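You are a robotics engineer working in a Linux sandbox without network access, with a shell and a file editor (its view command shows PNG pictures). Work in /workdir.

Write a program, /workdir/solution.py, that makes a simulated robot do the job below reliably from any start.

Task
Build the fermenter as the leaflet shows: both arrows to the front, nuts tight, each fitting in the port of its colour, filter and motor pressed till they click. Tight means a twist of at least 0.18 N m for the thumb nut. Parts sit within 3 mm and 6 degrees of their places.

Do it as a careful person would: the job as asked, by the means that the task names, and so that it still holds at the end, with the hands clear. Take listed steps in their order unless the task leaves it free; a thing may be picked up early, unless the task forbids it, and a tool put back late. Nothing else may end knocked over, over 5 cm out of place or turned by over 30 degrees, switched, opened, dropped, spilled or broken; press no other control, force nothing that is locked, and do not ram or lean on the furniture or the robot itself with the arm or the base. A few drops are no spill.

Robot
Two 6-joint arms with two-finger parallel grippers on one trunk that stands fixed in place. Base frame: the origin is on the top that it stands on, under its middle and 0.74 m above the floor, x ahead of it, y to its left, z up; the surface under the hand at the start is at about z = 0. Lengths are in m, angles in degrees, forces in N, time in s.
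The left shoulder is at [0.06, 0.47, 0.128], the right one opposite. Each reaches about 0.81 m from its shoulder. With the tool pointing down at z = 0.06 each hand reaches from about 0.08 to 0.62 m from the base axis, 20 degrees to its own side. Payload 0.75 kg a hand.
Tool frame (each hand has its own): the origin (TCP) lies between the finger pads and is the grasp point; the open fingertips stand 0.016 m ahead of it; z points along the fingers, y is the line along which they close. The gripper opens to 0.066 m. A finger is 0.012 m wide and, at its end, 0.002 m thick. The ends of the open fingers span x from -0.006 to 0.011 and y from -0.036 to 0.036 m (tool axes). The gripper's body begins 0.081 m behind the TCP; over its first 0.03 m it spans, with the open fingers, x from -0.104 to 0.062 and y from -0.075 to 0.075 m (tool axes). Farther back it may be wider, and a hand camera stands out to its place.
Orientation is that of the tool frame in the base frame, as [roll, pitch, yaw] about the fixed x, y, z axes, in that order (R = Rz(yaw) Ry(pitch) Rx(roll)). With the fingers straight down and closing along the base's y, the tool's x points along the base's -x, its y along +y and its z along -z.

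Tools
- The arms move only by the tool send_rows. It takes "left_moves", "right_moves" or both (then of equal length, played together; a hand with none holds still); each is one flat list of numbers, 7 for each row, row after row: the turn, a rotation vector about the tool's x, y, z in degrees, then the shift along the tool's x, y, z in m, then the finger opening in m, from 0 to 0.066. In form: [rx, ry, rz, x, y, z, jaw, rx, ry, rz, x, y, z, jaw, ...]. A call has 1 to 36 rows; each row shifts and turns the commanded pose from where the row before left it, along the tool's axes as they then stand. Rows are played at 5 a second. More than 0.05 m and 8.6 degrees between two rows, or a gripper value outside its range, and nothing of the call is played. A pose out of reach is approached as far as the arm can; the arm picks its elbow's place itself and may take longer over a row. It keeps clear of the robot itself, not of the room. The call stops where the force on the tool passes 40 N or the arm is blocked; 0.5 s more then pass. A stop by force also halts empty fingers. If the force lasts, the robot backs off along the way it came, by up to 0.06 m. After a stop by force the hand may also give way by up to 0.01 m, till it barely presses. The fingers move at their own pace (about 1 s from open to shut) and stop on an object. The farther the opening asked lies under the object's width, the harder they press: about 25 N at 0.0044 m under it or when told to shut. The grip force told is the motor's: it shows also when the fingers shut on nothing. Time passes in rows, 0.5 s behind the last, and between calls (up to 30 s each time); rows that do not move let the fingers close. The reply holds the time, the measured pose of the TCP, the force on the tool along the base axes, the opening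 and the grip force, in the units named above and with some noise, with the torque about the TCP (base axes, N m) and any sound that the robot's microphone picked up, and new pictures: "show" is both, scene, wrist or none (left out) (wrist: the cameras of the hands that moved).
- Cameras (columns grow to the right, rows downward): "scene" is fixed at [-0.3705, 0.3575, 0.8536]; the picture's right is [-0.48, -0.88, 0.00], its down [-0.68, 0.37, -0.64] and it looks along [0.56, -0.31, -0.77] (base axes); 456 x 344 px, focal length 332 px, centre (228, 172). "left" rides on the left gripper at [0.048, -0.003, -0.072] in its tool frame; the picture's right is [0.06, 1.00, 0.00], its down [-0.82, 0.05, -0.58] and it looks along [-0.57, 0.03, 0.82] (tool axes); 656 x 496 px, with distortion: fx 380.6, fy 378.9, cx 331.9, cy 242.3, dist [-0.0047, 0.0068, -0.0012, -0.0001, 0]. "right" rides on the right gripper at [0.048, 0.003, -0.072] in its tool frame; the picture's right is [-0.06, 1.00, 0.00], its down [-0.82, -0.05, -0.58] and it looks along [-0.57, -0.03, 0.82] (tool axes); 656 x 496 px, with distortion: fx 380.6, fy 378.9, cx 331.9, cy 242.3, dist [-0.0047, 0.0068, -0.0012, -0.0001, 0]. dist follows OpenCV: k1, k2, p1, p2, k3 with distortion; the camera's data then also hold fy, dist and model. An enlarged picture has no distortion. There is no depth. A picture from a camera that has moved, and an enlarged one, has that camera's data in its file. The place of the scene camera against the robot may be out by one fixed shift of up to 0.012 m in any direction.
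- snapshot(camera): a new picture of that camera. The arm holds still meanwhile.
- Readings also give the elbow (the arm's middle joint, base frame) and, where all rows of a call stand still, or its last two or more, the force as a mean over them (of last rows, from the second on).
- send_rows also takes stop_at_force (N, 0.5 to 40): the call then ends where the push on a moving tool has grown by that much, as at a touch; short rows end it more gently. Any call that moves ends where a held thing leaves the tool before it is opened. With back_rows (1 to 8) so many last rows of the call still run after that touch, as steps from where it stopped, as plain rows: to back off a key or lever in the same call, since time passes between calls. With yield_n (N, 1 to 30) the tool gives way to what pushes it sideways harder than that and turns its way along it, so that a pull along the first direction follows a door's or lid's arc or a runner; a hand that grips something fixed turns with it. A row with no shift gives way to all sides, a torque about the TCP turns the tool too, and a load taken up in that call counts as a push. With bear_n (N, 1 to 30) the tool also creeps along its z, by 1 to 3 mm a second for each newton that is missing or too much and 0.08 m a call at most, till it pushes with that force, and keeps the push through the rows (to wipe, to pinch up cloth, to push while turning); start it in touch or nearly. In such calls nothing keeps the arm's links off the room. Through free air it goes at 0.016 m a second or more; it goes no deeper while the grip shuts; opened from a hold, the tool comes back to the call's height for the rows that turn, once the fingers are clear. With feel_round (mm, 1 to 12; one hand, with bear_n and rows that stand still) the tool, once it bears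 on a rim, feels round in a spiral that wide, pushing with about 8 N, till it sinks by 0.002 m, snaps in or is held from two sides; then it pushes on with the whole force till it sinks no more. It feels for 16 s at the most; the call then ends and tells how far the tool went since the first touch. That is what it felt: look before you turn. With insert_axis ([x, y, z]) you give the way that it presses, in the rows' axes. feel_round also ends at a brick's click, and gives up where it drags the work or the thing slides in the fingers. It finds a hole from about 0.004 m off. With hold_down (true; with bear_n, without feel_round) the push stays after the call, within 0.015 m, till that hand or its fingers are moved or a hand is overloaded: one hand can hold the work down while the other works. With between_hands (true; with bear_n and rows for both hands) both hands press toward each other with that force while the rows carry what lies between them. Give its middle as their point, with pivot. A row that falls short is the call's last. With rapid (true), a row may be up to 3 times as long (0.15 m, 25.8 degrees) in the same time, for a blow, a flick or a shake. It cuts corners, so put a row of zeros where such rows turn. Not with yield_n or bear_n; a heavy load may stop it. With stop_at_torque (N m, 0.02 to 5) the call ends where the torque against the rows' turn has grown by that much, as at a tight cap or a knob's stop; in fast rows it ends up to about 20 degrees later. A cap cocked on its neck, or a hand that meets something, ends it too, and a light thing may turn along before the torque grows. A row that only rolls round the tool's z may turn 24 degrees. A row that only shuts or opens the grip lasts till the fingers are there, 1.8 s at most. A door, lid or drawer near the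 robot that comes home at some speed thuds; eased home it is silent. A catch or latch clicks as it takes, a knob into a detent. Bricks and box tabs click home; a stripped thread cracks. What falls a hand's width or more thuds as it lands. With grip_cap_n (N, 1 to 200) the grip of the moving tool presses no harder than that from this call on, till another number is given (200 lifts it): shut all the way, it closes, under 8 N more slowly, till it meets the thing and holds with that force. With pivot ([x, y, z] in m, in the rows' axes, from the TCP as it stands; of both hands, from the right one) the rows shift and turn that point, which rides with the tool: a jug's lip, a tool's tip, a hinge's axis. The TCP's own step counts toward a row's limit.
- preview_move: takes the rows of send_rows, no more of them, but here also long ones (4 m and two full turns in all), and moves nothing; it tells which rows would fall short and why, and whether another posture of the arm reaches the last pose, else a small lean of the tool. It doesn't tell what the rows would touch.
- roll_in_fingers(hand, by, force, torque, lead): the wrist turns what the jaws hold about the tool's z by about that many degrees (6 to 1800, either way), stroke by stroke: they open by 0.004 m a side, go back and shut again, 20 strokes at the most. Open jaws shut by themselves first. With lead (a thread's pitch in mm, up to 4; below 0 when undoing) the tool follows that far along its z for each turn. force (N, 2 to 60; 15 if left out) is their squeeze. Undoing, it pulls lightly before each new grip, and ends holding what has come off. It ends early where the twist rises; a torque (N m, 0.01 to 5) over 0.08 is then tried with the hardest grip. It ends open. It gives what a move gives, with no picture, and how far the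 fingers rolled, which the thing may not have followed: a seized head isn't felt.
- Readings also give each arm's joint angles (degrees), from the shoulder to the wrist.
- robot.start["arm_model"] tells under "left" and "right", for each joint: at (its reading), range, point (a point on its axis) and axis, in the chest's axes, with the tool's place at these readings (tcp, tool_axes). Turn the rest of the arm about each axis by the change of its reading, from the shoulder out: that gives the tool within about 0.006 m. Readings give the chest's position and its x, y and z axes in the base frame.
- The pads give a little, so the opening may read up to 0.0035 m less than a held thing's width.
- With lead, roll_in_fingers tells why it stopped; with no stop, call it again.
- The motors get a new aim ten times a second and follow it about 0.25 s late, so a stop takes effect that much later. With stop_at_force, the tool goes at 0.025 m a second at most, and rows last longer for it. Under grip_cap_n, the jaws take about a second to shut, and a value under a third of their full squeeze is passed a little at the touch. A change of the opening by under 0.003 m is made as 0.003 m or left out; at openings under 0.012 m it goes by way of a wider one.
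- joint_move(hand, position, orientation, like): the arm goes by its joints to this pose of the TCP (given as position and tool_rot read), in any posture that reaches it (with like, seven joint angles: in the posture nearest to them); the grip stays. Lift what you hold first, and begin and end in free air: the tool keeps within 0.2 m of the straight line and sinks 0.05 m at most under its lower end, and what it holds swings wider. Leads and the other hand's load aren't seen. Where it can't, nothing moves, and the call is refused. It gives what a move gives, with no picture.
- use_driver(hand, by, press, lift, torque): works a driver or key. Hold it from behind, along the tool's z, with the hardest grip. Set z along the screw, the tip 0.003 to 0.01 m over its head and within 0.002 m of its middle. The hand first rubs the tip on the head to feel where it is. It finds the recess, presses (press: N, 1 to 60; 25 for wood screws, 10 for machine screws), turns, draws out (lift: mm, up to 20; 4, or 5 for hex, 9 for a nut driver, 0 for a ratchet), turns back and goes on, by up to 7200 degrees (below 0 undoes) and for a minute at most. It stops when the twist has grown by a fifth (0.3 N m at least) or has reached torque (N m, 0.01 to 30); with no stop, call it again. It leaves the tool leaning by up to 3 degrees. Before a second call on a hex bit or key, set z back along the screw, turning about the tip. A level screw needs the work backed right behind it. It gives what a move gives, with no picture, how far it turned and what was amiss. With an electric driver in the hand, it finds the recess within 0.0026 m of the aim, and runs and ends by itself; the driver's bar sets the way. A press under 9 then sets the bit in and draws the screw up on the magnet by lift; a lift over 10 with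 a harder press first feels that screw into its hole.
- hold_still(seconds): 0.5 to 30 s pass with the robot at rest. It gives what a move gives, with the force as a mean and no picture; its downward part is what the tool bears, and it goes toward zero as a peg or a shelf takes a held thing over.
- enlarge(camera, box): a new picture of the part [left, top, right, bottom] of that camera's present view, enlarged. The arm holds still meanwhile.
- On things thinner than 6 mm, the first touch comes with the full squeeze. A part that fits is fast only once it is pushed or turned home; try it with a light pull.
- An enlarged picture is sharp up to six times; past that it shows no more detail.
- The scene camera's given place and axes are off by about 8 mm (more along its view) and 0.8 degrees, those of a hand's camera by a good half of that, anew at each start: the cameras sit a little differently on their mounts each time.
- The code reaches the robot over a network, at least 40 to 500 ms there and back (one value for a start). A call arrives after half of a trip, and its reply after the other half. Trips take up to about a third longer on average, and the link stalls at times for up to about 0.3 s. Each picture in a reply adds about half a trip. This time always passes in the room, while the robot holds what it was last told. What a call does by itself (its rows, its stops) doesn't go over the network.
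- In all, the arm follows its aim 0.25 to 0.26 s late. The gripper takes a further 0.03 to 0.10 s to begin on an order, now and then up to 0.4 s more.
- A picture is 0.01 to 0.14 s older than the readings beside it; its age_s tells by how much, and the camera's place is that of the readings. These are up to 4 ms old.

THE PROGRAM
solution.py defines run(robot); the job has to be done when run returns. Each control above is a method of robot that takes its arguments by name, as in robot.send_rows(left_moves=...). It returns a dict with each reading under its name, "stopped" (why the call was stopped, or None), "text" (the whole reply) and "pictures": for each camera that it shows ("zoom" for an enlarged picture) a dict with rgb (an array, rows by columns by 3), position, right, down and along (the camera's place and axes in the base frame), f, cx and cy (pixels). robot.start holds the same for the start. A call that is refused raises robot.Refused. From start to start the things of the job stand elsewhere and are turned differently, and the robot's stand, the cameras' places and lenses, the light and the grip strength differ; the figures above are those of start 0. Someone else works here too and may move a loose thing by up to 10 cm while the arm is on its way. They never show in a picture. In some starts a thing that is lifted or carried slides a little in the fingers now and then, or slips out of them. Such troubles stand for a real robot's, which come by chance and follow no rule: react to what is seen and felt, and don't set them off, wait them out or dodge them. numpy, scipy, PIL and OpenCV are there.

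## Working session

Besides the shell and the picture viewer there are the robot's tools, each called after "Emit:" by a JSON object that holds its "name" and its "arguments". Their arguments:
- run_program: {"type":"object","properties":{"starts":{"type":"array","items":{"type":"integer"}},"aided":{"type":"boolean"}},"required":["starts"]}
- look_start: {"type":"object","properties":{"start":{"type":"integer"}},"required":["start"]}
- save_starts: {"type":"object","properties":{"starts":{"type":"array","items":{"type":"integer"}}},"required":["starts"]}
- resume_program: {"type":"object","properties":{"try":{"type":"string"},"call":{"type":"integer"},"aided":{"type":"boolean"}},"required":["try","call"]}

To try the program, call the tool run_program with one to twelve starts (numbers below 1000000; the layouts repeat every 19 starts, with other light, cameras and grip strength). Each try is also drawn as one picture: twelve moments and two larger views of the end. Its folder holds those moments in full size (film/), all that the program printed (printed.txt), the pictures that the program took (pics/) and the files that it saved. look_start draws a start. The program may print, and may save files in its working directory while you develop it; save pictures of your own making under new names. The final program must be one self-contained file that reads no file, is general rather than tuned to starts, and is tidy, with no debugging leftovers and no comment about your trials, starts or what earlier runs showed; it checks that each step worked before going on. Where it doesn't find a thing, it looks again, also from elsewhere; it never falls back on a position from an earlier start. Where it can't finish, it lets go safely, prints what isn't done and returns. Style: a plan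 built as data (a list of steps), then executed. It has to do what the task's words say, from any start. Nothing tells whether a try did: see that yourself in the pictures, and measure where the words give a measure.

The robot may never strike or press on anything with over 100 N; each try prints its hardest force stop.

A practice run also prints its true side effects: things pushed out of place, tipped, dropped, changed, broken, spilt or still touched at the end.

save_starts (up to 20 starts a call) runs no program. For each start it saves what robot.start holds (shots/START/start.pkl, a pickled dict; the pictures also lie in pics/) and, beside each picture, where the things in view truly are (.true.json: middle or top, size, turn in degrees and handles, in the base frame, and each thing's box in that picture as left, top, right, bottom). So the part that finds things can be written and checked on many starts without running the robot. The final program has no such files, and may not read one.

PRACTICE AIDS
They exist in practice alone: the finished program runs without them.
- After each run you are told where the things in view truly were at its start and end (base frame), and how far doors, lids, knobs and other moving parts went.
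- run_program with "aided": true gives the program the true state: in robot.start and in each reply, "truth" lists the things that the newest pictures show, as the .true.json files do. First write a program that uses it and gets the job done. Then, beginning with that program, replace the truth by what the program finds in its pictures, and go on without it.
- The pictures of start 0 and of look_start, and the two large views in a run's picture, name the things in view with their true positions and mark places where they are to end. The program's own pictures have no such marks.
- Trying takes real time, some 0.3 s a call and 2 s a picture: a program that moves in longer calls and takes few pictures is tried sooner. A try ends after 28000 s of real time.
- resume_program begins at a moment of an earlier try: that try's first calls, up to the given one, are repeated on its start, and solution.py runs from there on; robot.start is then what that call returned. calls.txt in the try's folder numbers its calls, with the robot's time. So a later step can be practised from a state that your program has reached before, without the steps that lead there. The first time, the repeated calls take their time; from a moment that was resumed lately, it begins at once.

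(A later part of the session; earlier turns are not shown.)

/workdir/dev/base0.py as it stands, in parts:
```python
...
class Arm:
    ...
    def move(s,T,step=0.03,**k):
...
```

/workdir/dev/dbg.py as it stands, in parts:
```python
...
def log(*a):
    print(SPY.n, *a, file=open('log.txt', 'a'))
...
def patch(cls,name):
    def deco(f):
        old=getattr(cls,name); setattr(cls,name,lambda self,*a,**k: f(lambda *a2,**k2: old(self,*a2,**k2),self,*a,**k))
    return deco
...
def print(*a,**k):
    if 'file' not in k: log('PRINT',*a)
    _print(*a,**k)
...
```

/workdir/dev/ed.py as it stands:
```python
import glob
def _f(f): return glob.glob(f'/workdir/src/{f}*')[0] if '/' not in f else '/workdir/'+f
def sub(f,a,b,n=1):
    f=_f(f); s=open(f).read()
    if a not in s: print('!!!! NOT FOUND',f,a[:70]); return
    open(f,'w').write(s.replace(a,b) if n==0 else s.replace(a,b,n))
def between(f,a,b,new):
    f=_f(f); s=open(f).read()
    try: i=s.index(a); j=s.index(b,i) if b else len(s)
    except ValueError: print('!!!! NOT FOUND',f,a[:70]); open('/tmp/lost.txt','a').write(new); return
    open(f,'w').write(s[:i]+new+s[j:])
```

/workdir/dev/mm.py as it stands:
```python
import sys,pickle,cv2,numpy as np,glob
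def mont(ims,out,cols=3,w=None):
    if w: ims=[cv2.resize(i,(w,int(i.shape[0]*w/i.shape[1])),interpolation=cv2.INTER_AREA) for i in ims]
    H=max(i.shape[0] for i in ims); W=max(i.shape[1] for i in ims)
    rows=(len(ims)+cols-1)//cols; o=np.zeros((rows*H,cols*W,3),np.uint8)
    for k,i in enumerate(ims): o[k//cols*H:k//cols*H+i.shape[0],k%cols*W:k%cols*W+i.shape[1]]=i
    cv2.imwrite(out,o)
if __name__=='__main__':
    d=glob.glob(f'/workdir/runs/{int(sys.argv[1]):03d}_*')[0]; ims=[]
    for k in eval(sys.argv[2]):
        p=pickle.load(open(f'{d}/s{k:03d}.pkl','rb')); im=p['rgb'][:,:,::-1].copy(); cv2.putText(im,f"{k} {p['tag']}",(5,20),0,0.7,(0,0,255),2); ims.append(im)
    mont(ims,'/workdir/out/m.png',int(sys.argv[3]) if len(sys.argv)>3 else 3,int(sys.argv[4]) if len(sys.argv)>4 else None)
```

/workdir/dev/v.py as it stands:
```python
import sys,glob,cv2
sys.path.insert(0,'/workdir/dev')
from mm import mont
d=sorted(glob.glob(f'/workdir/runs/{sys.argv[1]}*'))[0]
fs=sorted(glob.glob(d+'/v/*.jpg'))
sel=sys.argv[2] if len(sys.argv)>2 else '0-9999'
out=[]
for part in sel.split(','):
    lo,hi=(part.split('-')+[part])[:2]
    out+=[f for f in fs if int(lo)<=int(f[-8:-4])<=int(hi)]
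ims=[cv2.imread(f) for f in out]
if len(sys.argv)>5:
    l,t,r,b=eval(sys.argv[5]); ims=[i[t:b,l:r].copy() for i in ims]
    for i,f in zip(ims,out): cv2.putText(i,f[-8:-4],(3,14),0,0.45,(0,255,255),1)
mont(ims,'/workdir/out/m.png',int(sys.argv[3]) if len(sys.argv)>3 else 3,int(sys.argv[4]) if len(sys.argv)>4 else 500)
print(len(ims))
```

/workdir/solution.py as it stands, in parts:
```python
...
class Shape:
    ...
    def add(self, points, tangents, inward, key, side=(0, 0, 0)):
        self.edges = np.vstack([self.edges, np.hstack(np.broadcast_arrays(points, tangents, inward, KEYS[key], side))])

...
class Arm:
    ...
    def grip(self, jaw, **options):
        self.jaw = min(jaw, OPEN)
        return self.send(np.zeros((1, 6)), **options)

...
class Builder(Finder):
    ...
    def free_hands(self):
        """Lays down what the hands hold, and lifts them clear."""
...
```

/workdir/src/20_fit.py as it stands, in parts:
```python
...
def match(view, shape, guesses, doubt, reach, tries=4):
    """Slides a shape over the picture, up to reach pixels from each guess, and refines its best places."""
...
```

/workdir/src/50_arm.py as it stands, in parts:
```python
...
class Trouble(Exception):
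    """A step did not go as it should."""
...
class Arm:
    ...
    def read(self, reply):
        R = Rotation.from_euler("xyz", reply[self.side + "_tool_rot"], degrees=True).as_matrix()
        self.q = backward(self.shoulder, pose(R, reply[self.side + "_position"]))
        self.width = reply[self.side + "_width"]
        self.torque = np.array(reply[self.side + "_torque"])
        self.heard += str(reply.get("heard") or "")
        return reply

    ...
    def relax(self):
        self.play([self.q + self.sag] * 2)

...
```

```bash
cd /workdir && python - <<'EOF'
exec(open('/workdir/dev/ed.py').read())
between('50',"        sags = []\n","    def relax",'''        sags = []
        for _ in range(9):
            miss = self.miss(T, point)
            miss[2] *= abs(miss[2]) > 0.002
            if norm(miss) < within:
                return
            if sags and np.abs(self.sag - sags[0]).max() > 1.4:
                self.sag = sags[0]
                self.relax()
                break
            self.move(miss)
            sags.append(self.sag)
        if norm(miss) > 0.004:
            raise Trouble(f"the {self.side} arm does not get where it should")

''')
EOF
grep -h "PRINT" runs/0{27,29,33,34,35,36}*/log.txt | sed 's/^[0-9]* PRINT //' | cut -c1-90 | sort | uniq -c | sort -rn; echo; grep -c "!! blocked" runs/03[456]*/log.txt | grep -v ":0"; python - <<'EOF'
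import glob,re
for f in sorted(glob.glob('/workdir/runs/03[3-6]*/log.txt')+glob.glob('/workdir/runs/027*/log.txt')):
    for l in open(f):
        m=re.match(r'(\d+)\s+hand (.) (.*?) (\d+)/(\d+) \[(.*?)\]',l)
        if m:
            d=[float(x) for x in m[6].split()]
            if max(abs(d[3]),abs(d[5]))>3.0 or abs(d[1])>4: print(f.split('/')[-2],l[:75].rstrip())
EOF
```

```text
     29 The fermenter is built.
      5 survey : the right fingers are not to be made out
      5 stand_back : the left arm has no clear way
      5 stand_back : the left arm cannot reach where it should
      5 place motor: the right arm does not get where it should
      5 place motor: the left arm has no clear way
      5 place first nut: the left arm has no clear way
      4 place second nut: the second nut is nowhere to be seen
      4 place second nut: the left arm was stopped: stopped in row 4 (left hand): the force on the
      3 place second nut: the left arm cannot reach where it should
      3 place motor: the motor is not where it was
      3 Not done: place second nut, tighten second nut, place red, place blue, place yellow, place
      3 Not done: place motor, click motor
      2 tighten second nut: the second nut is nowhere to be seen
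      2 place shaft: the shaft is not where it was
      2 place motor: the right arm was stopped: stopped in row 6 (right hand): the force on the to
      2 place motor: the right arm was stopped: stopped in row 5 (right hand): the force on the to
      1 tighten second nut: the second nut is not in its seat
      1 tighten second nut: the second nut does not get tight
      1 tighten second nut: the right arm does not get where it should
      1 tighten first nut: the left arm does not get where it should
      1 place shaft: the left arm was stopped in row 9 (left hand): the force on the tool passed i
      1 place shaft: the left arm does not get where it should
      1 place second nut: the second nut is not in its seat
      1 place second nut: the left arm was stopped: stopped in row 3 (left hand): the force on the
      1 place second nut: the left arm was stopped: stopped in row 20 (left hand): the force on th
      1 place second nut: the left arm was stopped: stopped in row 17 (left hand): the force on th
      1 place plate: the left arm does not get where it should
      1 place motor: the right arm was stopped: stopped in row 22 (right hand): the force on the t
      1 place motor: the motor slipped from the fingers
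      1 place first nut: the first nut slipped from the fingers
      1 place first nut: the first nut is not where it was
      1 Not done: tighten second nut, place red, place blue, place yellow, place green, place cond
      1 Not done: place shaft, place plate, place first nut, tighten first nut, place second nut, 
      1 Not done: place first nut, tighten first nut, place second nut, tighten second nut, place 

runs/034_start37/log.txt:1
runs/034_start38/log.txt:1
runs/034_start63/log.txt:1
runs/034_start67/log.txt:1
runs/036_start74/log.txt:1
027_start31 201   hand l second nut 40/58 [ 0.   7.  -0.   0.5 -0.2  0.4] ax [-3.6  5.6
027_start32 255   hand l second nut 46/57 [  0.1 -10.7  -0.3  -0.3   0.   -0.2] ax [ 6.
027_start33 242   hand l second nut 41/54 [ -0.1 -11.3   0.3  -1.2  -0.1  -0.7] ax [ -4
027_start36 474   hand l green 77/92 [-0.  -0.2  0.  -0.3 -0.1  3.3] ax [-0.  -0.3] ERR
027_start36 602   hand l motor 72/99 [ 0.3  0.4 -0.   0.3 -0.4  3.5] ax [0.  0.6] ERR[-
027_start38 267   hand l second nut 42/54 [ 0.  -8.6 -0.1  0.3 -0.2 -0.5] ax [ 3.2 -7.9
027_start38 568   hand r filter 10/36 [ 0.   0.7 -0.   4.   0.3  1. ] ax [0.1 0.9] ERR[
027_start40 214   hand l second nut 38/52 [ -0.  -12.1   0.   -0.6   0.4  -0.8] ax [ -3
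027_start48 453   hand l green 56/94 [ 0.1 -0.3  0.  -1.7 -0.   3.4] ax [0.1 1.5] ERR[
033_start43 71   hand r plate 14/73 [-0.1  1.9  1.8  1.6 -0.1  3.9] ax [ 0.2 -2. ] ERR[
033_start43 71   hand l plate 201/232 [-0.5 -5.8 11.4 -1.5  0.1  0.2] ax [-1.   5.6] ER
034_start59 99   hand l first nut 55/57 [-0.1 -0.3 -0.  -3.3  0.3  0.4] ax [-0.   0.2]
034_start59 443   hand r filter 24/41 [  0.1 -18.9   0.5  -1.3   0.5   1.1] ax [  3.  -
034_start59 499   hand l motor 81/104 [ 0.2  0.8  0.   0.3 -0.3  6. ] ax [0.  0.6] ERR[
034_start67 112   hand l first nut 53/58 [ 0.1  5.4  0.  -0.4 -0.1  0.3] ax [ 1.9 -4.9]
035_start62 72   hand l plate 227/248 [ 0.4 -4.4  1.8  0.5 -0.1  0.3] ax [-0.3  4.4] ER
035_start62 541   hand l motor 78/121 [-0.6  6.2  0.2 -2.6  0.2 -2.5] ax [ 3.6 -3.6] ER
035_start69 94   hand r plate 26/59 [ -3.2   0.7 -17.2   2.7  -0.2   7.1] ax [-0.1 -0.3
035_start69 525   hand l filter 22/28 [-0.  -0.1 -0.  -0.2 -0.1  3.8] ax [-0.2 -0.5] ER
035_start71 251   hand l second nut 61/69 [-0.  -4.1 -0.   0.5  0.  -0.8] ax [ 2.7 -2.8
035_start72 122   hand l first nut 53/55 [ 0.1 15.5 -0.4 -0.7  0.1 -0.9] ax [  5.5 -14.
035_start87 46   hand l shaft 30/49 [ 0.2  4.3 -0.1  1.   0.2  1.4] ax [ 0.8 -3.8] ERR[
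035_start87 60   hand l shaft 17/68 [ -0.1 -11.9  -0.1  -0.4  -0.1  -0.4] ax [-7.8 11.1
035_start87 528   hand r filter 11/39 [-0.2 15.1  0.8  6.1  0.2  1.3] ax [-5.1 14.1] ERgrep: runs/029*/log.txt: No such file or directory
```

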